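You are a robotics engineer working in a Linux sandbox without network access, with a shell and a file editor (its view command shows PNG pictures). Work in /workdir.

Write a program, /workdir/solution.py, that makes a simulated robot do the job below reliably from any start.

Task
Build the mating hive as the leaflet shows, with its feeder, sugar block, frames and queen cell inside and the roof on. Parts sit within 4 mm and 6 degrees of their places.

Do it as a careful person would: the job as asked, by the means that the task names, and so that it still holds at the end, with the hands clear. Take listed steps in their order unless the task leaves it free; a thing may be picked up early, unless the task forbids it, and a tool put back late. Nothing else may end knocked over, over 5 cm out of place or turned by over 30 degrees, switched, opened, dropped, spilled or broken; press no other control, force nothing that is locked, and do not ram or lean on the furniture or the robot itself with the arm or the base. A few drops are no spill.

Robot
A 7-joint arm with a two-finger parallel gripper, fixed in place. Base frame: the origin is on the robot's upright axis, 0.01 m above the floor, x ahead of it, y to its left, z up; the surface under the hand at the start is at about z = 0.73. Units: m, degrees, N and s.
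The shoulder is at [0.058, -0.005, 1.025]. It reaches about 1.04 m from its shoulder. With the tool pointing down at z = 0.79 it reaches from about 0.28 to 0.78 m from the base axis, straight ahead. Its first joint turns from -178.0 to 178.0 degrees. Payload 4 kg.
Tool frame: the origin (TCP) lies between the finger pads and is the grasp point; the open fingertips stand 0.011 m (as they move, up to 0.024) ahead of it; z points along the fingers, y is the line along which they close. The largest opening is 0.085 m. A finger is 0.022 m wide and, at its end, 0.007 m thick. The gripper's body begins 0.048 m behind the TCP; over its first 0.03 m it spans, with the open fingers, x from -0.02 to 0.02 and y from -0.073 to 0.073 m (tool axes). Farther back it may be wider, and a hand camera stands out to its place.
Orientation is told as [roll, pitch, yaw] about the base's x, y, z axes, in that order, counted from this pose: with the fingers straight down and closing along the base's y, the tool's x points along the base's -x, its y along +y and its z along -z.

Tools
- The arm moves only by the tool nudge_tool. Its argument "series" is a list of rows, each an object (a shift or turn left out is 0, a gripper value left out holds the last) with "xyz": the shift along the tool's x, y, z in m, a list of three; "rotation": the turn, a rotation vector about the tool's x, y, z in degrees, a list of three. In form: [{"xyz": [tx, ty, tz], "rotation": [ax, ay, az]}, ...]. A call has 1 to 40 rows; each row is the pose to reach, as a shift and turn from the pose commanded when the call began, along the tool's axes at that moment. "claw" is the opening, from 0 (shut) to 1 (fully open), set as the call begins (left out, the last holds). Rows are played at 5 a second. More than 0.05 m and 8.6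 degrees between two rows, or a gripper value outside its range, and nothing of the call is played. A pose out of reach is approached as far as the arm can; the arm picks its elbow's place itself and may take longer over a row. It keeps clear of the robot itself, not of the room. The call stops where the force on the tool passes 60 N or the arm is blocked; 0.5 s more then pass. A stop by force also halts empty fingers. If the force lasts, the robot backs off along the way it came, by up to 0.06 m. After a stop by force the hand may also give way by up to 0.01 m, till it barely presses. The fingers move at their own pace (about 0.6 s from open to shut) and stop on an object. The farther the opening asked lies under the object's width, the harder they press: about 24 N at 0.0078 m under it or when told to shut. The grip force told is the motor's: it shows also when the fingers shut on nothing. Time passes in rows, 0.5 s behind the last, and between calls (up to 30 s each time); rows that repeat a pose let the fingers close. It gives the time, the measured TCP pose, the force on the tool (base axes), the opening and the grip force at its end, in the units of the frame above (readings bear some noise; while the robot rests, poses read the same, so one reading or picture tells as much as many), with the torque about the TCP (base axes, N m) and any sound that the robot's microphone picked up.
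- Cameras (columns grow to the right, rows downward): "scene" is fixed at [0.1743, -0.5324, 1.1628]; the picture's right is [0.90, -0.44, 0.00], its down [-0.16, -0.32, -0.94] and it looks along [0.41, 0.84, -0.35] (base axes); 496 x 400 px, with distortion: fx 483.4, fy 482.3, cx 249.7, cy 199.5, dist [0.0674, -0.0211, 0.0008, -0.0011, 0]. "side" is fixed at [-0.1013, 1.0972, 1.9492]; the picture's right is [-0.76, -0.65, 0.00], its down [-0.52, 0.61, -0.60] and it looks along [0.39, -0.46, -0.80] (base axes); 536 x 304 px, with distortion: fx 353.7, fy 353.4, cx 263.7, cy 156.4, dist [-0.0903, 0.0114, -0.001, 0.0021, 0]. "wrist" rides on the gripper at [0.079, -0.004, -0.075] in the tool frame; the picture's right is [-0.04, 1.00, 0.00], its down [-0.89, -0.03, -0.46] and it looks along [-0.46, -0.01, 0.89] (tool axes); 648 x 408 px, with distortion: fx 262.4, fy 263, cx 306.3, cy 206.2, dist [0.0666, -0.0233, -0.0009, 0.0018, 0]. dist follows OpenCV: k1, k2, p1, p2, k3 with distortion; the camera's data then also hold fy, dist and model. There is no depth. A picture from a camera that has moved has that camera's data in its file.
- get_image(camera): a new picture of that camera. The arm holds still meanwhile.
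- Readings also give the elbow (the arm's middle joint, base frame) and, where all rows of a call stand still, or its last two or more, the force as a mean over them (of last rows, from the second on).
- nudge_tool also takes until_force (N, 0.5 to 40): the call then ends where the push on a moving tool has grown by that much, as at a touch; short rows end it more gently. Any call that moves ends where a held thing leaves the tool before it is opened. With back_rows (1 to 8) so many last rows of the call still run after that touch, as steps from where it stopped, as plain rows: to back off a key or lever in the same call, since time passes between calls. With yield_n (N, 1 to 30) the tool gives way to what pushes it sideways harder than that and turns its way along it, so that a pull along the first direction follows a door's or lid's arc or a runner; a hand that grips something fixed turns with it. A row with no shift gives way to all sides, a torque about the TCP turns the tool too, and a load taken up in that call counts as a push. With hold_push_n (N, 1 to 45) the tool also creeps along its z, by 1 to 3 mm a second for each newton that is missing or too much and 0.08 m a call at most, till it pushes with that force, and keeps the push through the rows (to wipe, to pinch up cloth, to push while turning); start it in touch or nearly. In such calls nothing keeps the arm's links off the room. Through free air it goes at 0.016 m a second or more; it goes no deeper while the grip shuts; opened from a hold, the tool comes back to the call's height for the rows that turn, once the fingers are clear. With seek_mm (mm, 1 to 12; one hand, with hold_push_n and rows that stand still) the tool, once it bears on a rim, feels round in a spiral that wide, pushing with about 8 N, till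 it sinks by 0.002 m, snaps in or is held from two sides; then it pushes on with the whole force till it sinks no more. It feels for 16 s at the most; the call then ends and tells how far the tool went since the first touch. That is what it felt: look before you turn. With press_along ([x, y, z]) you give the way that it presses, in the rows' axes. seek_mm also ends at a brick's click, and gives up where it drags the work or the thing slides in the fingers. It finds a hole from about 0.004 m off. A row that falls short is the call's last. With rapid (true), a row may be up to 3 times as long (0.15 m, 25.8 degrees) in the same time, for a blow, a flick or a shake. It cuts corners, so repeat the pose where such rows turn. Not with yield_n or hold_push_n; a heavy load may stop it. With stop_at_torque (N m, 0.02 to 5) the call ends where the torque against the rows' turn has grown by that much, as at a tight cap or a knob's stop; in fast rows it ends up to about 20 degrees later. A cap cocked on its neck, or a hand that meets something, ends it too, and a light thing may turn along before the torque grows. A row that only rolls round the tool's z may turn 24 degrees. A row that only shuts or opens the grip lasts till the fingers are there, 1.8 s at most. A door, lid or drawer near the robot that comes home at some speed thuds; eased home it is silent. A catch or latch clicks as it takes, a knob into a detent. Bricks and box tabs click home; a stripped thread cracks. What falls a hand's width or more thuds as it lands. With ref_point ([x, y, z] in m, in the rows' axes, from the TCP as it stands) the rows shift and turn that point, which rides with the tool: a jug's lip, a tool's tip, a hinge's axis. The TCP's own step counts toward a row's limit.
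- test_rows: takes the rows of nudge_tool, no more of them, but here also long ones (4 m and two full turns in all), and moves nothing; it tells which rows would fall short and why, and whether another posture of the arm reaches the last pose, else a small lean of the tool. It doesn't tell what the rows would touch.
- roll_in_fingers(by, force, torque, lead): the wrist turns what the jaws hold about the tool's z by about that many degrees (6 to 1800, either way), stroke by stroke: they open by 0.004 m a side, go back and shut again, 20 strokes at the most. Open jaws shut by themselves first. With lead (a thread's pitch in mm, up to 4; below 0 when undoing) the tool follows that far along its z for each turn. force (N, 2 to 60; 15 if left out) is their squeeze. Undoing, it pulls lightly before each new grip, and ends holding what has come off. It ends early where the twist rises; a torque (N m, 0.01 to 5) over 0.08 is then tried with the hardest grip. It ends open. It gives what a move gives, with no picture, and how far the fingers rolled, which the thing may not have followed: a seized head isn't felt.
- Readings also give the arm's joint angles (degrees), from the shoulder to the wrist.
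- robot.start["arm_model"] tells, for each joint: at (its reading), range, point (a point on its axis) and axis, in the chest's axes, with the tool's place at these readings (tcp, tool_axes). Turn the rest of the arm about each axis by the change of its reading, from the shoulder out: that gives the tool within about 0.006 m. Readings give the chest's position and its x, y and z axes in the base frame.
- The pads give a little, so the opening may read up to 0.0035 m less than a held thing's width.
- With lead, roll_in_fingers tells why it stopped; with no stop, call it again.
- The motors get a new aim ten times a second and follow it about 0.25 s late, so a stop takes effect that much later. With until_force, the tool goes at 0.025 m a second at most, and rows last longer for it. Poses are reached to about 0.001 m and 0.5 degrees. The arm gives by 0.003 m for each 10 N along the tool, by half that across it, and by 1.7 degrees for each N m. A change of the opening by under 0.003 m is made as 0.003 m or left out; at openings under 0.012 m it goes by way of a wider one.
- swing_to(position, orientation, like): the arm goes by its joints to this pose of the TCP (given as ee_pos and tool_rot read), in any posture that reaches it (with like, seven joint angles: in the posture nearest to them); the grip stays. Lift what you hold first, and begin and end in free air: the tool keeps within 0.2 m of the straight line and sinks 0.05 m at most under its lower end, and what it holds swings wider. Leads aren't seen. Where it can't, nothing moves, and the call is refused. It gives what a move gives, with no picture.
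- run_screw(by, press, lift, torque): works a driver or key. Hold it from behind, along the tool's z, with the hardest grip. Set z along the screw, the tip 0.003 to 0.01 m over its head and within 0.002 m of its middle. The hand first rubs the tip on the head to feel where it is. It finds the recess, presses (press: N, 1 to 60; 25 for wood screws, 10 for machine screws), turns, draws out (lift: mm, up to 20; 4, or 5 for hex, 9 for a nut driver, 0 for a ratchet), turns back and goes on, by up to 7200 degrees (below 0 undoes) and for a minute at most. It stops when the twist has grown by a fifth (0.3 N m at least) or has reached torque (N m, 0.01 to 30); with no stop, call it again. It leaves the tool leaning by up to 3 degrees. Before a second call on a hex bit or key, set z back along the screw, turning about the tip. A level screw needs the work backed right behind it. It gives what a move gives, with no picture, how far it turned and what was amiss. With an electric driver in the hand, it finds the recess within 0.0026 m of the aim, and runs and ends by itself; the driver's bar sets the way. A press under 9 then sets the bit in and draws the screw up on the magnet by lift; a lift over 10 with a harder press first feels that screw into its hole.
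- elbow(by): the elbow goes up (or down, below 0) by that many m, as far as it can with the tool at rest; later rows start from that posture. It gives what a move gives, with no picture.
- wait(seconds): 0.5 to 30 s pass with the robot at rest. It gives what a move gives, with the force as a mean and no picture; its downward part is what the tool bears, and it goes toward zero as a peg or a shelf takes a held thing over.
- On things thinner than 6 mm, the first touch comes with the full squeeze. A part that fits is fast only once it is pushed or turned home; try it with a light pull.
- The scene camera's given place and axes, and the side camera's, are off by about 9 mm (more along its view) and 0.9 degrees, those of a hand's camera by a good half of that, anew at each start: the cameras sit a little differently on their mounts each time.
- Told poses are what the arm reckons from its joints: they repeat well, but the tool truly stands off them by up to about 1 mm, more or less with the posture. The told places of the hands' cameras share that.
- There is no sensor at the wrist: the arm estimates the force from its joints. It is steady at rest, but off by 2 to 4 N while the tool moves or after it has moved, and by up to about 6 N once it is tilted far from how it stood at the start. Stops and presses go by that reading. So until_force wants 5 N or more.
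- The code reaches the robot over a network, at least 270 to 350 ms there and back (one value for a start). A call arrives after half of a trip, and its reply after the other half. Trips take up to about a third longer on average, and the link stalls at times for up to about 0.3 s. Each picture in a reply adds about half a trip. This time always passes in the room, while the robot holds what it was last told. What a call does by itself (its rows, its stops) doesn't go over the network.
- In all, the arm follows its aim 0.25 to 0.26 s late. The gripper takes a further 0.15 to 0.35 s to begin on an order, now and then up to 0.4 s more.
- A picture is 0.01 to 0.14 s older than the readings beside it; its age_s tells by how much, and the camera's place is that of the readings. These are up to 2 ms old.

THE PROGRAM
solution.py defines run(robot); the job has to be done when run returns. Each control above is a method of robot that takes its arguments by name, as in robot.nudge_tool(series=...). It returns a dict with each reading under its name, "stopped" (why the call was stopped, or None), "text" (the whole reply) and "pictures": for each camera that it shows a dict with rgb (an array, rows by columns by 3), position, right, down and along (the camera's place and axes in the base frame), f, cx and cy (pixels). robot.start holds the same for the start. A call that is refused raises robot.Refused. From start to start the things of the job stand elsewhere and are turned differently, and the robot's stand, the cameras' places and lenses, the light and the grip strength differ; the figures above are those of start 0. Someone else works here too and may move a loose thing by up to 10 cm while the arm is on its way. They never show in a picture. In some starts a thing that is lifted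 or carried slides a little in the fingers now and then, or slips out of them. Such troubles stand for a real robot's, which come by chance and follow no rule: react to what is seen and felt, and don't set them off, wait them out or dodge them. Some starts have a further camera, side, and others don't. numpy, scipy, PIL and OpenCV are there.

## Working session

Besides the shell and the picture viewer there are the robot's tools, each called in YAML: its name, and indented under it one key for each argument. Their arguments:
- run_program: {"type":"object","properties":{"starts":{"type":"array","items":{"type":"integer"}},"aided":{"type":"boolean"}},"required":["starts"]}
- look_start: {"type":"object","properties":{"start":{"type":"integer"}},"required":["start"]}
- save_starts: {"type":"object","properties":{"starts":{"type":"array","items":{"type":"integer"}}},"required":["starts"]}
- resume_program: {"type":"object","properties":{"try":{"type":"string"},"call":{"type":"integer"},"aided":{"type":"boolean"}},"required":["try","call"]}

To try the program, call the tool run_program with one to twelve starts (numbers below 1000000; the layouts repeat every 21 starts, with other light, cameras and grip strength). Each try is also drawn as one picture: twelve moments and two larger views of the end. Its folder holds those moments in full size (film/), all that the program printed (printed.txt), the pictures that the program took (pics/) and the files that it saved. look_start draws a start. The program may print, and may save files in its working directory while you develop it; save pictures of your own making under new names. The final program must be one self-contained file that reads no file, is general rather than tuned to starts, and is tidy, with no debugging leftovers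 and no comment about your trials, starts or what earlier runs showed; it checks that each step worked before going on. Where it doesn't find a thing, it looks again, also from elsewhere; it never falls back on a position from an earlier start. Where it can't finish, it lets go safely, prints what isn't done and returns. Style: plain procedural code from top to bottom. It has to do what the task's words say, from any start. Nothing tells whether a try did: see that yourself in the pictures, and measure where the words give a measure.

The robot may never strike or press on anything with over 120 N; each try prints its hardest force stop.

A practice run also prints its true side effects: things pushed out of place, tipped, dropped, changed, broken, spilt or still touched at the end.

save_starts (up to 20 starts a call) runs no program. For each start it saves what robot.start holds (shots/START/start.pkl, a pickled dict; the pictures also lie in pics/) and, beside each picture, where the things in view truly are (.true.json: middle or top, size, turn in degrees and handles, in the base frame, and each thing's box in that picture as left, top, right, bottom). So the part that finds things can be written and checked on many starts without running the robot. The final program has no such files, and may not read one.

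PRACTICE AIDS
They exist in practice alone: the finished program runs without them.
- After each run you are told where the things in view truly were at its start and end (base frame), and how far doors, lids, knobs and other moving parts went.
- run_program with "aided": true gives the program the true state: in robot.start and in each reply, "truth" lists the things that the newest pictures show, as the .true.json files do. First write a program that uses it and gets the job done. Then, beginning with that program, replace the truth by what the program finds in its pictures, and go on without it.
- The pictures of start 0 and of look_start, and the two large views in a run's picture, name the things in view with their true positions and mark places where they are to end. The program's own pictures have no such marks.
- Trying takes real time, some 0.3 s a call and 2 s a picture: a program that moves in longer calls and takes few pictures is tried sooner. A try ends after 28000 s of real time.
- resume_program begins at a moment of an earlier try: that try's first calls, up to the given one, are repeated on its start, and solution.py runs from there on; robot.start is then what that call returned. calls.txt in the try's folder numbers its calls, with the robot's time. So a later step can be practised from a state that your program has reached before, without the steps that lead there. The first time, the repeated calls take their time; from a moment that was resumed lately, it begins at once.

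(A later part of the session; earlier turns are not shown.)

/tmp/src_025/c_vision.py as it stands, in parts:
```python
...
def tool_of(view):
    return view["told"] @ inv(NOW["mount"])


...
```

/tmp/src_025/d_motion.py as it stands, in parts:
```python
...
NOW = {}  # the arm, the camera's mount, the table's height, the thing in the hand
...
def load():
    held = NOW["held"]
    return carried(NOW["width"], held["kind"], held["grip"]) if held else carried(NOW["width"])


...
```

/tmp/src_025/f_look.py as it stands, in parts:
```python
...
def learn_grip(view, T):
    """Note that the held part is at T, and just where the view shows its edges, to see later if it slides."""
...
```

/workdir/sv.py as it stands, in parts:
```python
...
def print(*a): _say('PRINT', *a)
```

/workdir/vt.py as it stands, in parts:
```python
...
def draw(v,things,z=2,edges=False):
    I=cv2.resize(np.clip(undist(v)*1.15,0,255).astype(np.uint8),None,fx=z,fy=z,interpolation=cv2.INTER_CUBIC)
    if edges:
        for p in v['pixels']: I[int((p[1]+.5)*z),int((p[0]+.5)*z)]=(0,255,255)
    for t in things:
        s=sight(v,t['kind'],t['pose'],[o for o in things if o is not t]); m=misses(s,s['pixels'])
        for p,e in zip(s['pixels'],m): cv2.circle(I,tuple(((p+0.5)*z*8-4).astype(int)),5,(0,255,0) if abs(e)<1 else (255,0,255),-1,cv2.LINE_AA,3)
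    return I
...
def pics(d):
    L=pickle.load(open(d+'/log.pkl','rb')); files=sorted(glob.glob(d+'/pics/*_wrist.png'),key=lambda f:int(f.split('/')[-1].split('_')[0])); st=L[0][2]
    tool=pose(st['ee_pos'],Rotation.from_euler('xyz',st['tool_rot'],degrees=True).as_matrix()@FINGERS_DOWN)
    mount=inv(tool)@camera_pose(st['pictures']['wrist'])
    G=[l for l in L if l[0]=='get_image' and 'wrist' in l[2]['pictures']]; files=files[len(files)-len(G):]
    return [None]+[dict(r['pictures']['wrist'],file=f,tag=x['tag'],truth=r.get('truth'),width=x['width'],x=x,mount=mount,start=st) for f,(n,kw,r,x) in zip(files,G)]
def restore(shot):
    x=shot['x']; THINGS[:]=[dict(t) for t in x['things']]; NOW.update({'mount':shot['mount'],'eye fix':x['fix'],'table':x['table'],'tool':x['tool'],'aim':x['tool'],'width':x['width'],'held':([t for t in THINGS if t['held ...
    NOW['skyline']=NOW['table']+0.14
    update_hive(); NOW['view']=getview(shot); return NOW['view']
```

```bash
cd /workdir && ls runs/025_start125 runs/025_start125/film; cat dev.py; cat sl.py; cat fin.py
```

```text
runs/025_start125:
calls.txt
film
film.png
log.pkl
pics
printed.txt
solution.py
trace.txt

runs/025_start125/film:
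00_0s.png
01_30s.png
02_71s.png
03_123s.png
04_157s.png
05_198s.png
06_282s.png
07_373s.png
08_488s.png
09_650s.png
10_798s.png
11_948s.png


import pickle as _pickle, time as _time, traceback as _tb
np.set_printoptions(precision=1, suppress=True, linewidth=190, floatmode='fixed')
_run = run
_K6 = np.array([1e3, 1e3, 1e3, 57.3, 57.3, 57.3])
_TR = []
def _r(r): return '%.2f/%d/%.2f' % (r['support'], r['expected'], r['paint'])
def _say(*a):
    _TR.append('%4d %6.1f ' % (NOW['L'].calls, NOW['L'].t) + ' '.join(str(x) for x in a)); open('trace.txt', 'a').write(_TR[-1] + '\n')
def _own(T, g): return np.r_[g[:3] @ T[:3, :3], g[3:] @ T[:3, :3]] * _K6
def trace(what, *a):
    if what == 'grip':
        h = NOW['held']; tool = tool_of(NOW['view']); T = a[0][0]['pose']
        _say('  grip', '%d' % a[0][0]['expected'], *['%.2f' % r['sharp'] for r in a[0]], 'SLID %d %s' % (a[1], _own(tool, gap(T, a[0][a[1]]['pose']))) if a[1] else '', 'pic', NOW['L'].pics)
    elif what in ('confirm', 'track', 'guide', 'neighbour', 'gripped', 'examine'): _say(' ', what, a[0]['kind'], *[x for r in a[1:] for x in (_r(r), _own(a[0]['pose'], gap(a[0]['pose'], r['pose'])))], 'pic', NOW['L'].pics)
    elif what == 'guesses': _say(' guesses', a[0]['kind'], *['%.2f%s' % (merit(r), 'L' * ('leaning' in r)) for r in sorted(a[1], key=merit)[::-1][:5]])
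    elif what == 'floor': _say(' floor', _r(a[0]))
    elif what == 'known':
        TT = _truth(NOW['L'].truths); _say('KNOWN', len(THINGS), missing(), *['%s %s' % (t['kind'], e) for t in THINGS if (e := _err(t, TT)) is not None and (size(e[:3]) > 4 or abs(e[3]) > 2)])
    elif what == 'sought':
        t = dict(kind=a[0]['kind'], pose=a[1]['pose']); c = extent(t['kind'], t['pose']); c = (c.max(0) + c.min(0)) / 2
        _say('SOUGHT', t['kind'], _r(a[1]), gap(a[0]['pose'], t['pose']) * _K6, 'tilt %.0f' % np.degrees(np.arccos(np.clip(t['pose'][2, 2], -1, 1))), 'L' * ('leaning' in a[1]), 'true', [((np.array(q['t']['centre']) - c) * 1e3, q['t']['tilt']) for q in _truth(NOW['L'].truths[-3:]) if q['kind'] == t['kind']], 'pic', NOW['L'].pics)
    elif what == 'closed': _say(' closed', '%.1f of %.1f' % (NOW['width'] * 1e3, a[1]['width'] * 1e3), 'F', NOW['force'])
    elif what == 'aim': _say(' aim', _own(a[0]['pose'], a[1]), 'arm', _own(a[0]['pose'], gap(NOW['aim'], NOW['tool'])), 'F', NOW['force'])
    elif what == 'lowered': _say(' lowered, left %.1f' % (a[2] * 1e3), 'free' if a[3] else 'STOP', _own(a[0]['pose'], gap(pose_of(a[1]), a[0]['pose'])), 'arm', _own(a[0]['pose'], gap(NOW['aim'], NOW['tool'])), 'F', NOW['force'])
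    elif what == 'plan':
        p = a[1]; _say('PLAN', a[0], p and 'cost %.1f width %.1f tilt %.0f %s' % (p['cost'], p['grasp']['width'] * 1e3, np.degrees(np.arccos(-p['grasp']['tool'][2, 2])), 'PARK' if p.get('parking') else 'SLIDE' if 'way' in p else ''), 'q', np.array(NOW['joints']))
    elif what == 'placed':
        F = [t for t in _truth([NOW['L'].truth]) if t['kind'] == 'floor']
        for t in _truth([NOW['L'].truth]):
            if t['kind'] == a[0]['kind'] and size(t['pose'][:2, 3] - a[0]['pose'][:2, 3]) < 0.015: _say('PLACED', t['kind'], _own(a[0]['pose'], gap(a[0]['pose'], t['pose']))[:3], 'tilt', t['t']['tilt'], 'z', F and (t['pose'][2, 3] - F[0]['pose'][2, 3]).round(4))
    elif what == 'calibrated': _say('CAL', *['%d' % (100 * merit(r)) for r in a[0]], 'discord %.1f' % a[1], gap(np.eye(4), NOW['eye fix']) * _K6, 'z %.4f' % a[2][2, 3])
    else: _say(what, *a)
_print = print
def print(*a): _print(*a); _say('PRINT', *a)
_KIND={'hive floor':'floor','notched hive wall':'side wall','entrance wall':'entrance wall','end wall':'end wall','comb frame':'frame','queen excluder':'excluder','hive feeder':'feeder','sugar block':'sugar block','inner cover':'cover','queen cell':'queen cell','feed hole bung':'bung','hive roof':'roof','plug block':'plug block','hive parts stand':'stand','leaflet':'leaflet'}
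def _truth(lists):
    out = []
    for l in lists:
        new = []
        for t in l or []:
            if t['name'] in _KIND:
                k = _KIND[t['name']]; P = upright(np.r_[t['centre'][:2], t['foot_top_z'][0]], t['yaw'] * DEG)
                if k == 'floor': P = P @ pose([0.016, 0, 0])
                if k == 'leaflet': P = P @ pose([0, -0.0225, 0.1328], spin([60.1 * DEG, 0, 0]))
                new.append(dict(kind=k, pose=P, t=t))
        out = [o for o in out if not any(n['kind'] == o['kind'] and (n['kind'] not in ('frame', 'side wall') or size(n['pose'][:3, 3] - o['pose'][:3, 3]) < 0.015) for n in new)] + new
    return out
def _err(t, TT):
    c = [q for q in TT if q['kind'] == t['kind']]
    if not c: return None
    q = min(c, key=lambda q: size(q['pose'][:3, 3] - t['pose'][:3, 3])); g = gap(q['pose'], t['pose']) * _K6
    s = 360 / symmetries(t['kind'], np.eye(4)); a = 0 if t['kind'] in ROUND else (np.degrees(yaw_of(t['pose'] @ inv(q['pose']))) + s / 2) % s - s / 2
    return np.r_[g[:3], a]
class _Log:
    def __init__(s, robot):
        s._r = robot; s.Refused = robot.Refused; s.start = robot.start; s.log = [('start', {}, s._slim(robot.start), None)]; s.calls = 0; s.pics = 0; s.t = 0; s.truths = [robot.start.get('truth')]; s.truth = None
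    def _slim(s, r):
        r = dict(r); r['pictures'] = {k: {a: b for a, b in p.items() if a != 'rgb'} for k, p in r.get('pictures', {}).items()}; return r
    def __getattr__(s, name):
        def call(**kw):
            NOW['L'] = s
            r = getattr(s._r, name)(**kw); s.calls += 1; s.t = r.get('t', s.t); x = dict(tool=NOW.get('tool'), width=NOW.get('width'), tag=NOW.get('tag'))
            if name == 'get_image':
                s.pics += 1; s.truth = r.get('truth'); s.truths.append(s.truth)
                x.update(things=[dict(t, held=t is NOW['held']) for t in THINGS], fix=NOW['eye fix'], table=NOW['table'])
            s.log.append((name, kw, s._slim(r), x))
            odd = [l for l in r['text'].split('\n') if name != 'elbow' and any(w in l for w in ('sound', 'heard', 'thud', 'click', 'out of reach'))]
            if odd or (r.get('stopped') and 'row\'s line' not in r['stopped']): _say('!!', name, r.get('stopped'), odd)
            return r
        return call
def run(robot):
    L = _Log(robot); t0 = _time.time()
    try: _run(L)
    except Exception: _print(_tb.format_exc()[-700:]); _say(_tb.format_exc())
    finally:
        _pickle.dump(L.log, open('log.pkl', 'wb')); _print('real', round(_time.time() - t0), 'cpu', round(_time.process_time()), 'pictures', L.pics, 'sim', round(L.t))
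import pickle,sys,numpy as np,glob
for d in sys.argv[1:]:
    try: L=pickle.load(open(d+'/log.pkl','rb'))
    except Exception: continue
    tr=open(d+'/trace.txt').read().split('\n')
    for k,(n,kw,r,x) in enumerate(L):
        if 'left the tool' in (r.get('stopped') or ''):
            j=max(i for i in range(k) if 'claw' in L[i][1]); a=L[j][2]
            kind=[l.split('PRINT ')[1].split(':')[0] for l in tr if l.split()[:1]==[str(k)] and 'PRINT' in l]
            print(d[5:],kind,'dt %.1f'%(r['t']-a['t']),((np.array(r['ee_pos'])-a['ee_pos'])*1e3).round(),'w',a['gripper_width'],'F',a['grasp_force'])
import pickle,numpy as np,sys
NOM={'hive feeder':[(75.5,0,45)],'sugar block':[(75.5,0,56)],'end wall':[(104.85,0,66)],'entrance wall':[(-104.85,0,66)],'notched hive wall':[(0,59.95,66),(0,-59.95,66)],'comb frame':[(-75.2,0,72),(-39.2,0,72),(-3.3,0,72)],'queen excluder':[(28,0,72)],'inner cover':[(0,0,127)],'feed hole bung':[(71.8,0,126)],'queen cell':[(-57.2,0,115.3)],'hive roof':[(0,0,140.7)]}
for d in sys.argv[1:]:
    L=pickle.load(open(d+'/log.pkl','rb')); last={}
    for i,(n,kw,r,x) in enumerate(L):
        if n=='get_image' and r.get('truth'):
            F=[t for t in r['truth'] if t['name']=='hive floor']
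            if not F: continue
            f=F[0]; a=np.radians(f['yaw']); R=np.array([[np.cos(a),np.sin(a),0],[-np.sin(a),np.cos(a),0],[0,0,1]])
            for t in r['truth']:
                if t['name'] in NOM:
                    p=R@(np.array(t['centre'])-f['centre'])*1e3-[15.75,0,-61]
                    for k,q in enumerate(NOM[t['name']]):
                        if np.linalg.norm(p-q)<15: last[t['name'],k]=(*(p-q),t['tilt'])
    sl=open(d+'/trace.txt').read().count('SLIDE')
    bad=' '.join('%s(%.0f,%.0f,%.0f;%d)'%(k[0].split()[-1] if 'sugar' not in k[0] else 'SUGAR',*v) for k,v in last.items() if np.linalg.norm(v[:3])>2.8 or abs(v[2])>1.6 or v[3]>1)
    if bad or len(last)<14: print(d[5:],len(last),'S%d'%sl if sl else '',bad)
```

View /workdir/runs/025_start125/film.png

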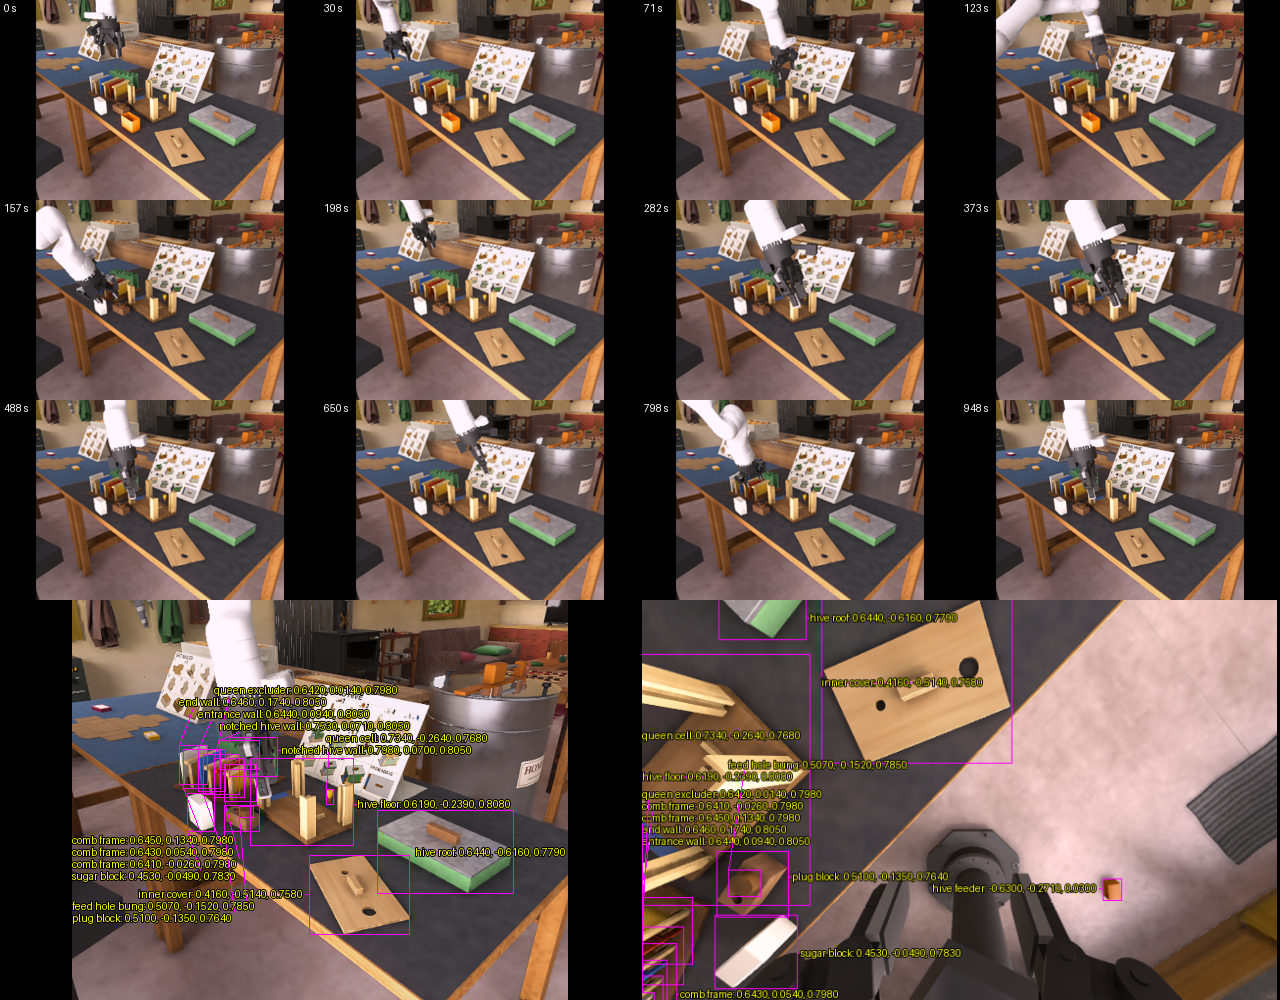

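```bash
cd /workdir && python sl.py runs/01[3-9]* runs/02* | cut -c1-130; python - <<'E'
import pickle,numpy as np
L=pickle.load(open('runs/025_start125/log.pkl','rb'))
for i in range(40,52):
    n,kw,r,x=L[i]
    print(i,n,r.get('t'),r.get('ee_pos'),r.get('tool_rot'),r.get('gripper_width'),r.get('wrist_force'),[ (t['centre'],t['tilt']) for t in r.get('truth') or [] if t['name']=='hive feeder'])
E
```

```text
013_start46 ['roof'] dt 13.8 [-11. -71. -96.] w 0.0346 F 0.1
014_start47 ['cover'] dt 3.6 [  1.   1. 130.] w 0.05 F 34.3
014_start47 ['cover'] dt 3.3 [-0.  0. 98.] w 0.05 F 33.9
014_start47 ['cover'] dt 2.5 [ 1.  0. 65.] w 0.05 F 34.0
014_start48 ['cover'] dt 2.7 [ 0.  1. 70.] w 0.0502 F 28.6
014_start48 ['queen cell'] dt 2.6 [-1.  0. 59.] w 0.0208 F 27.8
014_start49 ['side wall'] dt 2.5 [ 0.  0. 53.] w 0.0504 F 39.7
014_start51 ['entrance wall'] dt 25.2 [ 127. -211.   49.] w 0.0089 F 31.7
014_start54 ['frame'] dt 2.4 [-0.  0. 50.] w 0.0181 F 19.7
014_start54 ['cover'] dt 3.2 [  0.   1. 101.] w 0.016 F 23.5
015_start58 ['side wall'] dt 7.0 [  11. -105.  147.] w 0.0088 F 25.9
017_start77 ['feeder'] dt 8.6 [  91. -160.  157.] w 0.0472 F 40.2
017_start77 ['feeder'] dt 2.9 [-0.  0. 68.] w 0.0579 F 40.3
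017_start78 ['entrance wall'] dt 2.2 [ 1.  1. 44.] w 0.0088 F 35.7
017_start78 ['side wall'] dt 2.4 [-1. -1. 48.] w 0.0503 F 34.9
017_start82 ['roof'] dt 7.9 [-10. 230. 164.] w 0.08 F 27.6
017_start86 ['sugar block'] dt 2.3 [-1.  0. 52.] w 0.0367 F 31.4
018_start97 ['excluder'] dt 2.9 [ 0. -0. 74.] w 0.0096 F 19.7
018_start99 ['frame'] dt 2.1 [-0. -1. 39.] w 0.018 F 29.6
018_start99 ['frame'] dt 2.3 [ 0. -1. 50.] w 0.0201 F 24.4
020_start100 ['sugar block'] dt 2.3 [-0. -0. 48.] w 0.0368 F 35.5
020_start115 ['side wall'] dt 2.2 [ 0.  0. 39.] w 0.0505 F 31.0
020_start115 ['frame'] dt 6.6 [ 43. -85. 147.] w 0.018 F 22.4
020_start115 ['cover'] dt 2.8 [ 0.  1. 76.] w 0.0161 F 25.0
020_start91 ['side wall'] dt 2.7 [ 0.  1. 64.] w 0.0505 F 30.9
020_start91 ['side wall'] dt 7.4 [ 4.  9. 57.] w 0.0152 F 0.0
020_start91 ['cover'] dt 3.7 [ -0.   1. 117.] w 0.05 F 31.8
025_start123 ['sugar block'] dt 2.8 [-1. -1. 64.] w 0.0369 F 33.8
025_start123 ['side wall'] dt 2.2 [-0. -1. 46.] w 0.0504 F 26.8
025_start124 ['roof'] dt 4.4 [  1.  -1. 165.] w 0.0801 F 22.0
025_start125 ['feeder'] dt 2.9 [ 0. -0. 81.] w 0.0468 F 29.4
025_start98 ['entrance wall'] dt 2.3 [ 0.  0. 50.] w 0.0088 F 31.6
40 nudge_tool 145.8 [0.4172, -0.2739, 0.801] [0.0, -0.1, -105.5] 0.0468 [-1.3, 0.4, 0.1] [([0.417, -0.274, 0.776], 0)]
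41 get_image None None None None None [([0.417, -0.274, 0.776], 0)]
42 nudge_tool 148.7 [0.4175, -0.2742, 0.8818] [0.0, -0.2, -105.6] 0.0389 [-0.9, -1.1, -0.1] [([0.264, -0.234, 0.49], 112)]
43 nudge_tool 150.2 [0.4174, -0.2744, 0.8819] [0.0, -0.1, -105.5] 0.0528 [-0.8, -1.3, -0.3] [([-0.656, -0.282, 0.041], 66)]
44 nudge_tool 152.2 [0.4174, -0.2741, 0.9222] [0.0, -0.1, -105.5] 0.0528 [0.1, -0.4, 0.1] [([-0.63, -0.271, 0.03], 90)]
45 nudge_tool 154.9 [0.2691, -0.2999, 0.9667] [23.5, 28.4, -133.5] 0.0528 [-1.0, -0.8, 1.2] [([-0.63, -0.271, 0.03], 90)]
46 elbow 156.8 [0.2693, -0.2999, 0.9668] [23.4, 28.3, -133.5] 0.0528 [-0.8, -0.3, 1.8] [([-0.63, -0.271, 0.03], 90)]
47 get_image None None None None None [([-0.63, -0.271, 0.03], 90)]
48 nudge_tool 163.0 [0.364, -0.3308, 1.0074] [-5.5, -23.6, 65.8] 0.0528 [-0.8, 0.7, 1.0] [([-0.63, -0.271, 0.03], 90)]
49 get_image None None None None None [([-0.63, -0.271, 0.03], 90)]
50 nudge_tool 166.3 [0.5339, -0.223, 0.9832] [23.4, 19.4, 68.6] 0.0528 [-2.6, -1.8, 0.0] [([-0.63, -0.271, 0.03], 90)]
51 get_image None None None None None [([-0.63, -0.271, 0.03], 90)]
```

```bash
cd /workdir && awk '$1>=105 && $1<=160' runs/025_start129/trace.txt | cut -c1-190 | head -70
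```

```text
 105  283.2   grip 90 0.58 0.61 0.63  pic 36
 105  283.2   track floor 0.86/434/0.86 [-0.3  0.2  0.0  0.0  0.1 -0.0] pic 36
 105  283.2  aim [ 0.0 -0.1 -0.2 -0.0 -0.2  0.1] arm [-0.0 -0.0  0.3 -0.2 -0.1 -0.1] F [ 0.2 -1.1  2.7]
 113  297.8   grip 90 0.53 0.53 0.61  pic 37
 113  297.8   track floor 0.83/506/0.86 [-0.1  0.1 -0.3  0.0  0.0  0.0] pic 37
 113  297.8  lowered, left 86.6 free [-0.1 -0.3 86.5 -0.1  0.0  0.0] arm [-0.1  0.6  0.3 -0.1  0.2 -0.2] F [-0.8 -1.0  0.8]
 115  306.0   grip 91 0.47 0.50 0.66 SLID 2 [-17.0   0.1  -9.6  -0.1 -10.0   0.0] pic 38
 115  306.0   track floor 0.83/540/0.85 [-0.1 -0.4 -0.0  0.0 -0.0 -0.0] pic 38
 115  306.0  lowered, left 18.5 STOP [ -0.7 -18.9   6.5 -10.1  -0.0  -0.2] arm [-0.2  0.0  0.0 -0.2 -0.0  0.0] F [0.2 0.3 4.7]
 117  315.0 PRINT end wall: the end wall can't be placed with this grip; trying again
 119  321.3   grip 84 0.25 0.43 0.88 SLID 2 [18.0 -0.1 19.1  0.0 10.4  0.1] pic 39
 119  321.3   confirm stand 0.70/273/0.95 [ 0.0 -0.0 -0.5 -0.0  0.0 -0.0] pic 39
 123  333.1   grip 87 0.89 0.89 0.89  pic 40
 123  333.1   track stand 0.68/368/0.97 [0.0 0.0 0.2 0.0 0.0 0.1] pic 40
 123  333.1  aim [ 0.1 -0.0  0.2  0.0 -0.1  0.1] arm [ 0.2  0.2 -0.8  0.1 -0.1 -0.2] F [ 2.3 -1.6  2.0]
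 126  339.1   grip 87 0.90 0.90 0.90  pic 41
 126  339.1   track stand 0.74/382/0.91 [ 0.0 -0.2 -0.1  0.0  0.1 -0.0] pic 41
 126  339.1  lowered, left 8.5 free [-0.3  0.5  8.5 -0.0 -0.1  0.2] arm [-0.2  0.4 -1.2  0.0  0.0  0.2] F [ 1.0 -1.3  3.1]
 128  342.6   grip 87 0.89 0.90 0.91  pic 42
 128  342.6   track stand 0.79/399/0.89 [-0.1  0.2  0.3  0.0  0.0 -0.0] pic 42
 128  342.6  lowered, left 0.9 free [-0.3 -0.1  0.8  0.1 -0.2  0.2] arm [-0.6 -0.1  3.0  0.1 -0.1  0.2] F [ 1.3 -1.7  6.6]
 130  347.9 PLAN ('end wall', 104.85, 0, 16) cost 1.4 width 9.2 tilt 0  q [ 36.0  43.8  -4.1  66.5   2.9  70.2 -26.8]
 133  350.9   confirm end wall 0.71/65/1.00 [ 0.3 -0.5  0.3 -0.0 -0.0  0.2] pic 43
 136  356.2   track end wall 0.88/85/1.00 [-0.0  0.3  0.0 -0.0 -0.0 -0.0] pic 44
 138  362.2  closed 8.8 of 9.2 F [1.5 0.3 2.4]
 139  362.2   gripped end wall 0.90/70/1.00 [ 0.4 -0.1  0.1 -0.0  0.0 -0.0] pic 45
 142  372.9   grip 91 0.57 0.58 0.58  pic 46
 142  372.9   confirm floor 0.87/555/0.86 [ 0.6  0.1  0.2 -0.1  0.0  0.0] pic 46
 146  378.2   grip 91 0.65 0.66 0.72  pic 47
 146  378.2   track floor 0.82/434/0.86 [-0.6  0.1 -0.3 -0.0  0.0  0.0] pic 47
 146  378.2  aim [ 0.6 -0.1 -0.4 -0.0 -0.1  0.1] arm [ 0.3 -0.4 -0.5  0.0  0.0  0.2] F [ 1.1 -1.0  2.4]
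 154  392.9   grip 90 0.59 0.63 0.63  pic 48
 154  392.9   track floor 0.83/507/0.87 [-0.2  0.0 -0.2  0.1  0.0 -0.0] pic 48
 154  392.9  lowered, left 85.3 free [ 1.0  0.9 85.0  0.3 -0.5  0.0] arm [-0.3  0.4 -1.1  0.2 -0.3 -0.2] F [ 0.6 -1.1  3.0]
 156  400.6   grip 91 0.53 0.54 0.68 SLID 2 [-19.6   0.1  -8.9  -0.1 -11.1   0.1] pic 49
 156  400.6   track floor 0.82/543/0.85 [ 0.4  0.1 -0.1  0.0 -0.1 -0.0] pic 49
 156  400.6  lowered, left 19.4 free [  0.4 -20.2   6.0 -11.0  -0.4  -0.3] arm [ 0.0 -0.2  2.7  0.0 -0.3 -0.0] F [-0.2 -0.9  8.1]
 158  409.4 PRINT end wall: the end wall can't be placed with this grip; trying again
 160  415.6   grip 82 0.39 0.40 0.87 SLID 2 [19.5 -0.2  8.5  0.1 11.0  0.0] pic 50
 160  415.6   confirm stand 0.74/266/0.95 [-0.2 -0.2 -0.6 -0.0  0.0 -0.0] pic 50
```

```bash
cd /workdir && cat vt.py; cat g3.py | head -30; awk '$1>=95 && $1<=105' runs/025_start129/trace.txt | cut -c1-190;  awk '$1>=260 && $1<=425' runs/025_start129/trace.txt | grep -v track | cut -c1-170 | head -100
```

```text
import os; os.environ['OMP_NUM_THREADS']='1'; os.environ['OPENBLAS_NUM_THREADS']='1'
import glob, pickle, sys, time, tl
for _f in sorted(glob.glob('/workdir/src/*.py')): exec(compile(open(_f).read(),_f,'exec'))
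np.set_printoptions(precision=2,suppress=True,linewidth=170)
KIND={'hive floor':'floor','notched hive wall':'side wall','entrance wall':'entrance wall','end wall':'end wall','comb frame':'frame','queen excluder':'excluder','hive feeder':'feeder','sugar block':'sugar block','inner cover':'cover','queen cell':'queen cell','feed hole bung':'bung','hive roof':'roof','plug block':'plug block','hive parts stand':'stand','leaflet':'leaflet'}
def loadrun(d,build=True):
    L=pickle.load(open(d+'/log.pkl','rb')); files=sorted(glob.glob(d+'/pics/*_wrist.png')); st=L[0][2]; V=[]
    tool=pose(st['ee_pos'],Rotation.from_euler('xyz',st['tool_rot'],degrees=True).as_matrix()@FINGERS_DOWN)
    NOW['mount']=inv(tool)@camera_pose(st['pictures']['wrist']); NOW['eye fix']=np.eye(4)
    G=[l for l in L if l[0]=='get_image' and 'wrist' in l[2]['pictures']]; files=files[len(files)-len(G):]
    for f,(n,kw,r,x) in zip(files,G):
        shot=dict(r['pictures']['wrist'],file=f,tag=x['tag'],truth=r.get('truth'),width=x['width']); V.append(getview(shot) if build else shot)
    return L,V
def getview(shot):
    shot=dict(shot,rgb=cv2.imread(shot['file'])[:,:,::-1].copy()); v=make_view(shot,shot['width']); v.update(shot=shot,tag=shot['tag'],truth=shot['truth']); return v
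def truethings(lists):
    T={}
    for l in lists:
        for t in l or []:
            if t['name'] in KIND:
                k=KIND[t['name']]; P=upright(np.r_[t['centre'][:2],t['foot_top_z'][0]],t['yaw']*DEG)
                if k=='floor': P=P@pose([0.016,0,0])
                T[k,round(t['centre'][0],2),round(t['centre'][1],2)]=dict(kind=k,pose=P,t=t)
    return list(T.values())
def undist(v):
    s=v['shot']; return cv2.undistort(s['rgb'],v['lens'],np.array(s['dist'],float))[:,:,::-1]
def draw(v,things,z=2,edges=False):
    I=cv2.resize(np.clip(undist(v)*1.15,0,255).astype(np.uint8),None,fx=z,fy=z,interpolation=cv2.INTER_CUBIC)
    if edges:
        for p in v['pixels']: I[int((p[1]+.5)*z),int((p[0]+.5)*z)]=(0,255,255)
    for t in things:
        s=sight(v,t['kind'],t['pose'],[o for o in things if o is not t]); m=misses(s,s['pixels'])
        for p,e in zip(s['pixels'],m): cv2.circle(I,tuple(((p+0.5)*z*8-4).astype(int)),5,(0,255,0) if abs(e)<1 else (255,0,255),-1,cv2.LINE_AA,3)
    return I
K6=np.array([1e3,1e3,1e3,57.3,57.3,57.3])
def pics(d):
    L=pickle.load(open(d+'/log.pkl','rb')); files=sorted(glob.glob(d+'/pics/*_wrist.png'),key=lambda f:int(f.split('/')[-1].split('_')[0])); st=L[0][2]
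    tool=pose(st['ee_pos'],Rotation.from_euler('xyz',st['tool_rot'],degrees=True).as_matrix()@FINGERS_DOWN)
    mount=inv(tool)@camera_pose(st['pictures']['wrist'])
    G=[l for l in L if l[0]=='get_image' and 'wrist' in l[2]['pictures']]; files=files[len(files)-len(G):]
    return [None]+[dict(r['pictures']['wrist'],file=f,tag=x['tag'],truth=r.get('truth'),width=x['width'],x=x,mount=mount,start=st) for f,(n,kw,r,x) in zip(files,G)]
def restore(shot):
    x=shot['x']; THINGS[:]=[dict(t) for t in x['things']]; NOW.update({'mount':shot['mount'],'eye fix':x['fix'],'table':x['table'],'tool':x['tool'],'aim':x['tool'],'width':x['width'],'held':([t for t in THINGS if t['held']]+[None])[0]})
    NOW['skyline']=NOW['table']+0.14
    update_hive(); NOW['view']=getview(shot); return NOW['view']
from vt import *
from multiprocessing import Pool
np.set_printoptions(precision=1,floatmode='fixed')
INV={v:k for k,v in KIND.items()}
LAST={}
def trace(w,*a): LAST['a']=a
import vt; vt.trace=trace
def one(d):
    P=pics(d); out=[]; h=None; import re; LOW=re.findall(r'pic (\d+)\n.* lowered',open(d+'/trace.txt').read())
    for k in range(1,len(P)-1):
        s=P[k]; H=[t for t in s['x']['things'] if t['held']]; N=[t for t in P[k+1]['x']['things'] if t['held']]
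        if not H and not N: continue
        v=restore(s); tool=tool_of(v)
        if not H:
            h=dict(N[0]); NOW['held']=h; learn_grip(v,tool@h['grip']); base=None; LAST['a']=([],0)
        else:
            NOW['held']=h; h['touched']=h['touched'] or ('%d'%k in LOW); measure_grip(v)
        E=tool@h['grip']; e=extent(h['kind']); c=put(E,(e.max(0)+e.min(0))/2)
        T=[t for t in s['truth'] or [] if t['name']==INV[h['kind']]]
        if not T: continue
        t=min(T,key=lambda t:size(np.array(t['centre'])-c))
        err=(c-np.array(t['centre']))@E[:3,:3]*1e3
        if size(err)>40: continue
        if base is None: base=err
        et=np.degrees(np.arccos(min(1,E[2,2])))
        if H: out.append((d[-2:],k,h['kind'],err-base,et,t['tilt'],[round(r['sharp'],2) for r in LAST['a'][0]],LAST['a'][1],h['width']))
    return out
if __name__=='__main__':
    R=sum(Pool(2).map(one,sys.argv[1:]),[])
    bad=[r for r in R if size(r[3])>2.3 or abs(r[4]-r[5])>1.3]
  95  261.2   track end wall 0.92/85/1.00 [-0.3  0.2  0.0 -0.0  0.0  0.0] pic 33
  97  267.0  closed 8.8 of 9.2 F [-0.7 -1.3  1.4]
  98  267.0   gripped end wall 0.90/69/1.00 [-0.0  0.0  0.0 -0.0  0.0  0.0] pic 34
 101  277.7   grip 91 0.58 0.59 0.62  pic 35
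 101  277.7   confirm floor 0.89/552/0.86 [ 0.1  0.2 -0.1 -0.1  0.1  0.0] pic 35
 105  283.2   grip 90 0.58 0.61 0.63  pic 36
 105  283.2   track floor 0.86/434/0.86 [-0.3  0.2  0.0  0.0  0.1 -0.0] pic 36
 105  283.2  aim [ 0.0 -0.1 -0.2 -0.0 -0.2  0.1] arm [-0.0 -0.0  0.3 -0.2 -0.1 -0.1] F [ 0.2 -1.1  2.7]
 260  625.9   grip 106 0.58 0.58 0.58  pic 78
 260  625.9  lowered, left 0.2 free [ 0.0 -0.2  0.1 -0.2 -0.0 -0.1] arm [ 0.3 -0.1  1.9 -0.1 -0.1 -0.1] F [-0.8 -1.0  3.9]
 266  639.5   examine floor 0.79/980/0.83 [ 0.3 -0.0 -0.0  0.1 -0.1 -0.1] pic 80
 266  639.5   examine side wall 0.84/220/1.00 [-0.2  0.3 -0.2  0.1 -0.1  0.0] 0.84/219/1.00 [-0.6  0.2 -1.1  0.2 -0.1  0.1] pic 80
 266  639.5 PLACED side wall [-0.5  0.4 -0.0] tilt 0 z 0.016
 266  639.5 PLAN ('side wall', 0, -59.95, 16) cost 3.1 width 9.4 tilt 20  q [ 24.3  51.1  26.8  48.3  -8.4  84.8 -54.8]
 269  648.0   confirm side wall 0.95/128/1.00 [ 0.8 -0.7  0.0 -0.0  0.0  0.1] pic 81
 274  659.9  closed 8.8 of 9.4 F [ 1.2 -1.0  3.0]
 275  659.9   gripped side wall 0.90/102/1.00 [-0.2  0.7  0.0 -0.1  0.0 -0.0] pic 83
 279  672.7   grip 131 0.56 0.57 0.53  pic 84
 279  672.7   confirm floor 0.72/311/0.81 [ 0.2 -0.3  0.3  0.0 -0.0  0.3] pic 84
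 282  676.5   grip 130 0.59 0.58 0.56  pic 85
 282  676.5  aim [-0.6  0.0  0.2 -0.0  0.0 -0.1] arm [-0.5 -0.2 -0.6  0.1 -0.0  0.2] F [ 0.5 -1.2  0.3]
 288  688.3 met False [-0.9  1.5  4.1] [2.6 0.0 0.9]
 289  688.3   grip 130 0.42 0.45 0.49  pic 86
 289  688.3  lowered, left 100.2 STOP [ 0.3 -0.5 97.3  0.1 -1.7 -0.3] arm [-0.0  0.3 -0.0  0.2 -0.2 -0.3] F [2.6 0.0 0.9]
 293  694.6   grip 130 0.53 0.62 0.60 SLID 1 [ 1.5 -0.5 -2.3 -0.0  0.0  0.2] pic 87
 293  694.6   confirm floor 0.72/309/0.78 [-0.2 -0.0  0.2  0.0 -0.0  0.0] pic 87
 296  698.4   grip 127 0.58 0.53 0.56  pic 88
 296  698.4  aim [ 0.2  0.1  0.1 -0.0 -0.0  0.0] arm [-0.0 -0.6 -0.5  0.2  0.1  0.2] F [-0.6  0.1  3.3]
 302  710.2 met False [-0.8  1.4  3.9] [ 1.8 -0.5  0.5]
 303  710.2   grip 128 0.36 0.45 0.54 SLID 2 [11.4 -0.0  8.0  0.1  8.5 -0.3] pic 89
 303  710.2  lowered, left 110.4 STOP [ 27.9   1.0  90.1   0.6 -10.1  -0.1] arm [-0.4  0.4 -0.1  0.5 -0.1 -0.4] F [ 1.8 -0.5  0.5]
 307  716.8   grip 128 0.59 0.61 0.61  pic 90
 307  716.8   confirm floor 0.79/513/0.85 [-0.2 -0.3 -0.3  0.0 -0.0  0.2] pic 90
 310  721.3   grip 129 0.55 0.56 0.59  pic 91
 310  721.3  aim [ 0.1  0.2 -0.2 -0.0  0.0 -0.1] arm [ 0.1  0.3 -0.1 -0.1  0.1 -0.2] F [ 1.8 -0.7  0.9]
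 318  734.8   grip 129 0.42 0.49 0.63 SLID 2 [-14.4   0.0   0.2   0.2  -8.0   0.5] pic 92
 318  734.8  lowered, left 98.3 free [-25.2  -0.3  82.0   0.1   8.2  -0.7] arm [ 1.3  0.1  2.1 -0.1  0.2 -0.3] F [ 2.7 -2.2  5.7]
 322  741.7   grip 130 0.63 0.63 0.62  pic 93
 322  741.7   confirm floor 0.72/308/0.77 [ 0.2 -0.0  0.2 -0.0  0.0  0.1] pic 93
 325  745.8   grip 128 0.67 0.67 0.67  pic 94
 325  745.8  aim [ 0.1 -0.0  0.1 -0.0  0.0 -0.0] arm [-0.0  0.2  0.0  0.1 -0.3  0.0] F [-0.8 -1.5  1.2]
 333  759.3   grip 128 0.45 0.57 0.62 SLID 1 [-1.2  0.2  2.6  0.0 -0.0  0.0] pic 95
 333  759.3  lowered, left 88.3 free [ 4.1  1.8 88.0  0.2 -0.2  0.0] arm [ 3.3 -0.1  4.6  0.2 -0.2  0.0] F [ 1.7 -6.3  6.9]
 335  762.2   grip 129 0.41 0.49 0.55 SLID 2 [-5.3  0.0 -4.3 -0.1 -3.8  0.1] pic 96
 335  762.2  lowered, left 87.4 STOP [-1.4  1.6 82.1  0.2  3.2  0.2] arm [ 7.0 -1.2  0.4  0.4 -0.6 -0.4] F [ 0.0 -2.0  2.6]
 340  770.7   grip 128 0.58 0.57 0.58  pic 97
 340  770.7   confirm floor 0.73/295/0.79 [ 0.4  0.0  0.2 -0.0  0.0  0.2] pic 97
 343  774.5   grip 128 0.60 0.61 0.61  pic 98
 343  774.5  aim [-0.1 -0.1 -0.1 -0.0 -0.0 -0.0] arm [ 0.5  0.3 -0.1  0.1  0.1 -0.0] F [-1.1 -1.6  1.5]
 351  788.2   grip 128 0.48 0.48 0.54  pic 99
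 351  788.2  lowered, left 87.0 free [ 0.4 -0.1 86.7 -0.2  0.2 -0.1] arm [ 0.1  0.3  0.8 -0.2  0.2 -0.4] F [ 2.2 -0.9  4.1]
 353  791.7   grip 128 0.38 0.41 0.51  pic 100
 353  791.7  lowered, left 67.7 STOP [ 3.2 -0.4 67.6 -0.2 -0.1 -0.3] arm [ 1.9 -0.2  0.0 -0.1 -0.1 -0.4] F [ 2.7 -3.3  5.1]
 357  798.9   grip 131 0.40 0.44 0.53  pic 101
 357  798.9   confirm floor 0.76/294/0.75 [ 0.2  0.1  0.4 -0.0  0.0  0.1] pic 101
 360  802.8   grip 131 0.37 0.39 0.50 SLID 2 [-11.3   1.0  -2.5   0.2  -5.7  -0.4] pic 102
 360  802.8  aim [ 0.5  1.4  2.3 -0.0 -5.8 -0.6] arm [ 0.2 -0.3 -0.7 -0.2  0.0 -0.0] F [-0.5 -2.2  0.9]
 362  805.3   grip 122 0.49 0.50 0.53  pic 103
 362  805.3  aim [ 0.1 -0.8  0.1  0.0  0.0  0.1] arm [-0.4  0.5  0.2  0.1 -0.3  0.1] F [ 1.4 -2.2  1.5]
 370  819.3   grip 122 0.48 0.49 0.50  pic 104
 370  819.3  lowered, left 86.6 free [ 2.3 -1.4 85.9  0.1 -0.4  0.1] arm [-0.3 -0.0 -0.5  0.2 -0.5 -0.2] F [-2.1 -1.8  2.3]
 372  823.2   grip 122 0.36 0.44 0.50 SLID 2 [-6.9  0.1 -0.4 -0.0 -3.4  0.2] pic 105
 372  823.2  lowered, left 66.8 STOP [-7.9 -1.2 61.1  0.2  3.2 -0.1] arm [ 0.0 -0.0  0.0  0.2 -0.2 -0.1] F [ 1.3 -2.5  0.0]
 373  827.7 PRINT side wall: the side wall doesn't go in; trying again
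 377  838.2   grip 119 0.53 0.53 0.50  pic 106
 377  838.2   confirm stand 0.80/566/1.00 [-0.4  0.4  0.0 -0.1  0.0 -0.1] pic 106
 382  850.5   grip 118 0.52 0.52 0.49  pic 107
 382  850.5  aim [ 0.1  0.3 -0.2  0.1  0.0 -0.1] arm [ 0.1  0.2 -0.3  0.1  0.0  0.1] F [ 1.5 -1.9  0.4]
 385  856.8   grip 118 0.52 0.53 0.55  pic 108
 385  856.8  lowered, left 9.7 free [ 0.3  0.2  9.7  0.0 -0.0  0.3] arm [ 0.0  0.3  0.1  0.0 -0.0  0.1] F [ 2.0 -1.6  2.9]
 387  860.2   grip 118 0.50 0.50 0.56  pic 109
 387  860.2  lowered, left 7.0 STOP [ 1.0  0.1  6.6 -0.1 -0.3  0.2] arm [ 0.0  0.2  0.0 -0.1 -0.3  0.0] F [ 0.5 -1.1  3.5]
 389  865.1 PLAN ('side wall', 0, -59.95, 16) cost 3.3 width 9.4 tilt 20  q [ 16.6  61.9  -4.6  37.3 -29.0  78.2  89.1]
 392  868.1   confirm side wall 0.97/129/1.00 [-9.3  0.6  0.8 -0.1  0.0 -0.4] pic 110
 397  880.3  closed 8.8 of 9.4 F [ 2.1 -2.5  3.6]
 398  880.3   gripped side wall 0.70/103/1.00 [ 0.1  0.8 -0.0  0.1  0.0 -0.0] pic 112
 402  893.1   grip 128 0.52 0.53 0.61  pic 113
 402  893.1   confirm floor 0.71/314/0.80 [ 0.4  0.5  0.0 -0.0 -0.0  0.2] pic 113
 406  898.8   grip 128 0.52 0.52 0.53  pic 114
 406  898.8  aim [-0.1 -0.0 -0.2 -0.0 -0.0 -0.0] arm [-0.1  0.1  0.2 -0.0 -0.3 -0.2] F [ 0.0 -0.7  2.7]
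 414  912.9   grip 128 0.47 0.47 0.45  pic 115
 414  912.9  lowered, left 86.4 free [ 0.4  1.5 86.0  0.2 -0.2 -0.0] arm [-0.2 -0.1  0.1  0.1 -0.3 -0.2] F [-0.6 -0.2  1.7]
 416  920.6   grip 127 0.51 0.53 0.57  pic 116
 416  920.6  lowered, left 0.6 free [ 0.8  0.6  0.3  0.3 -0.1 -0.0] arm [ 0.4  0.5  1.9  0.2 -0.1  0.0] F [ 1.7 -1.8  4.9]
 422  933.1   examine floor 0.74/995/0.83 [-0.3  0.6  0.0 -0.0  0.1  0.1] pic 118
 422  933.1   examine side wall 0.88/198/1.00 [ 0.1 -0.9 -0.0 -0.1 -0.0  0.0] 0.88/198/1.00 [ 0.2 -0.9 -0.0 -0.1 -0.0  0.0] pic 118
 422  933.1 PLACED side wall [ 0.7 -0.6 -0.0] tilt 0 z 0.016
 422  933.1 PLAN ('frame', -74.8, 0, 28.1) cost 1.3 width 18.2 tilt 0  q [-45.0  24.7 -23.1 108.0 -28.2  44.3  14.9]
 425  940.6   confirm frame 0.80/115/1.00 [ 0.1 -0.5  0.6 -0.0 -0.0  0.1] pic 119
```

```bash
cd /workdir && cat > g4.py <<'E'
from vt import *
import vt
LAST={}
def trace(w,*a): LAST['a']=a
vt.trace=trace
d=sys.argv[1]; ks=[int(a) for a in sys.argv[2:]]; P=pics(d); ims=[]
v=restore(P[ks[0]]); h=dict([t for t in P[ks[0]+1]['x']['things'] if t['held']][0]); NOW['held']=h; learn_grip(v,tool_of(v)@h['grip']); g=h['grip']
for k in ks:
    v=restore(P[k]); NOW['held']=h
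    ims.append(draw(v,[dict(kind='held',pose=tool_of(v)@g)],2,True)[150:816,300:1000])
cv2.imwrite('v/a.png',np.vstack([np.hstack(ims[:2]),np.hstack(ims[2:4])]))
E
python g4.py runs/025_start129 34 35 37 38; sed -n 1,428p src/c_vision.py | grep -n "^def " 
```

```text
8:def block_edges(b):
28:def inside(shape, points):
36:def outline(kind):
42:def shape_edges(shape):
57:def top_edges(edges, T):
64:def hidden(shape, T, eye, points):
87:def camera_pose(shot):
92:def picture_edges(image, valid):
110:def colour_maps(image):
116:def edge_keys(pixels, angles):
120:def make_view(shot, width):
141:def eye_of(view):
145:def tool_of(view):
149:def project(view, points):
154:def look_up(image, pixels):
163:def sight(view, kind, T, others):
197:def best_step(sights, spans):
214:def misses(s, pixels):
223:def crowded(s):
231:def fit(views, kind, T, others, spans, doubt):
259:def spread(shift, height, tilt, turn):
263:def level_spans(kind, within):
269:def hand_eye(views, results, T):
298:def on_level(view, pixels, z):
305:def level_edges(view, colour, z, origin, count):
322:def search(views, kind, rest, within, count):
357:def symmetries(kind, T):
364:def unexplained(view, things):
372:def border_maps(view, colour, blur):
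384:def agreement(views, maps, edges, places, axes):
401:def search_leaning(views, kind, spot, within):
```

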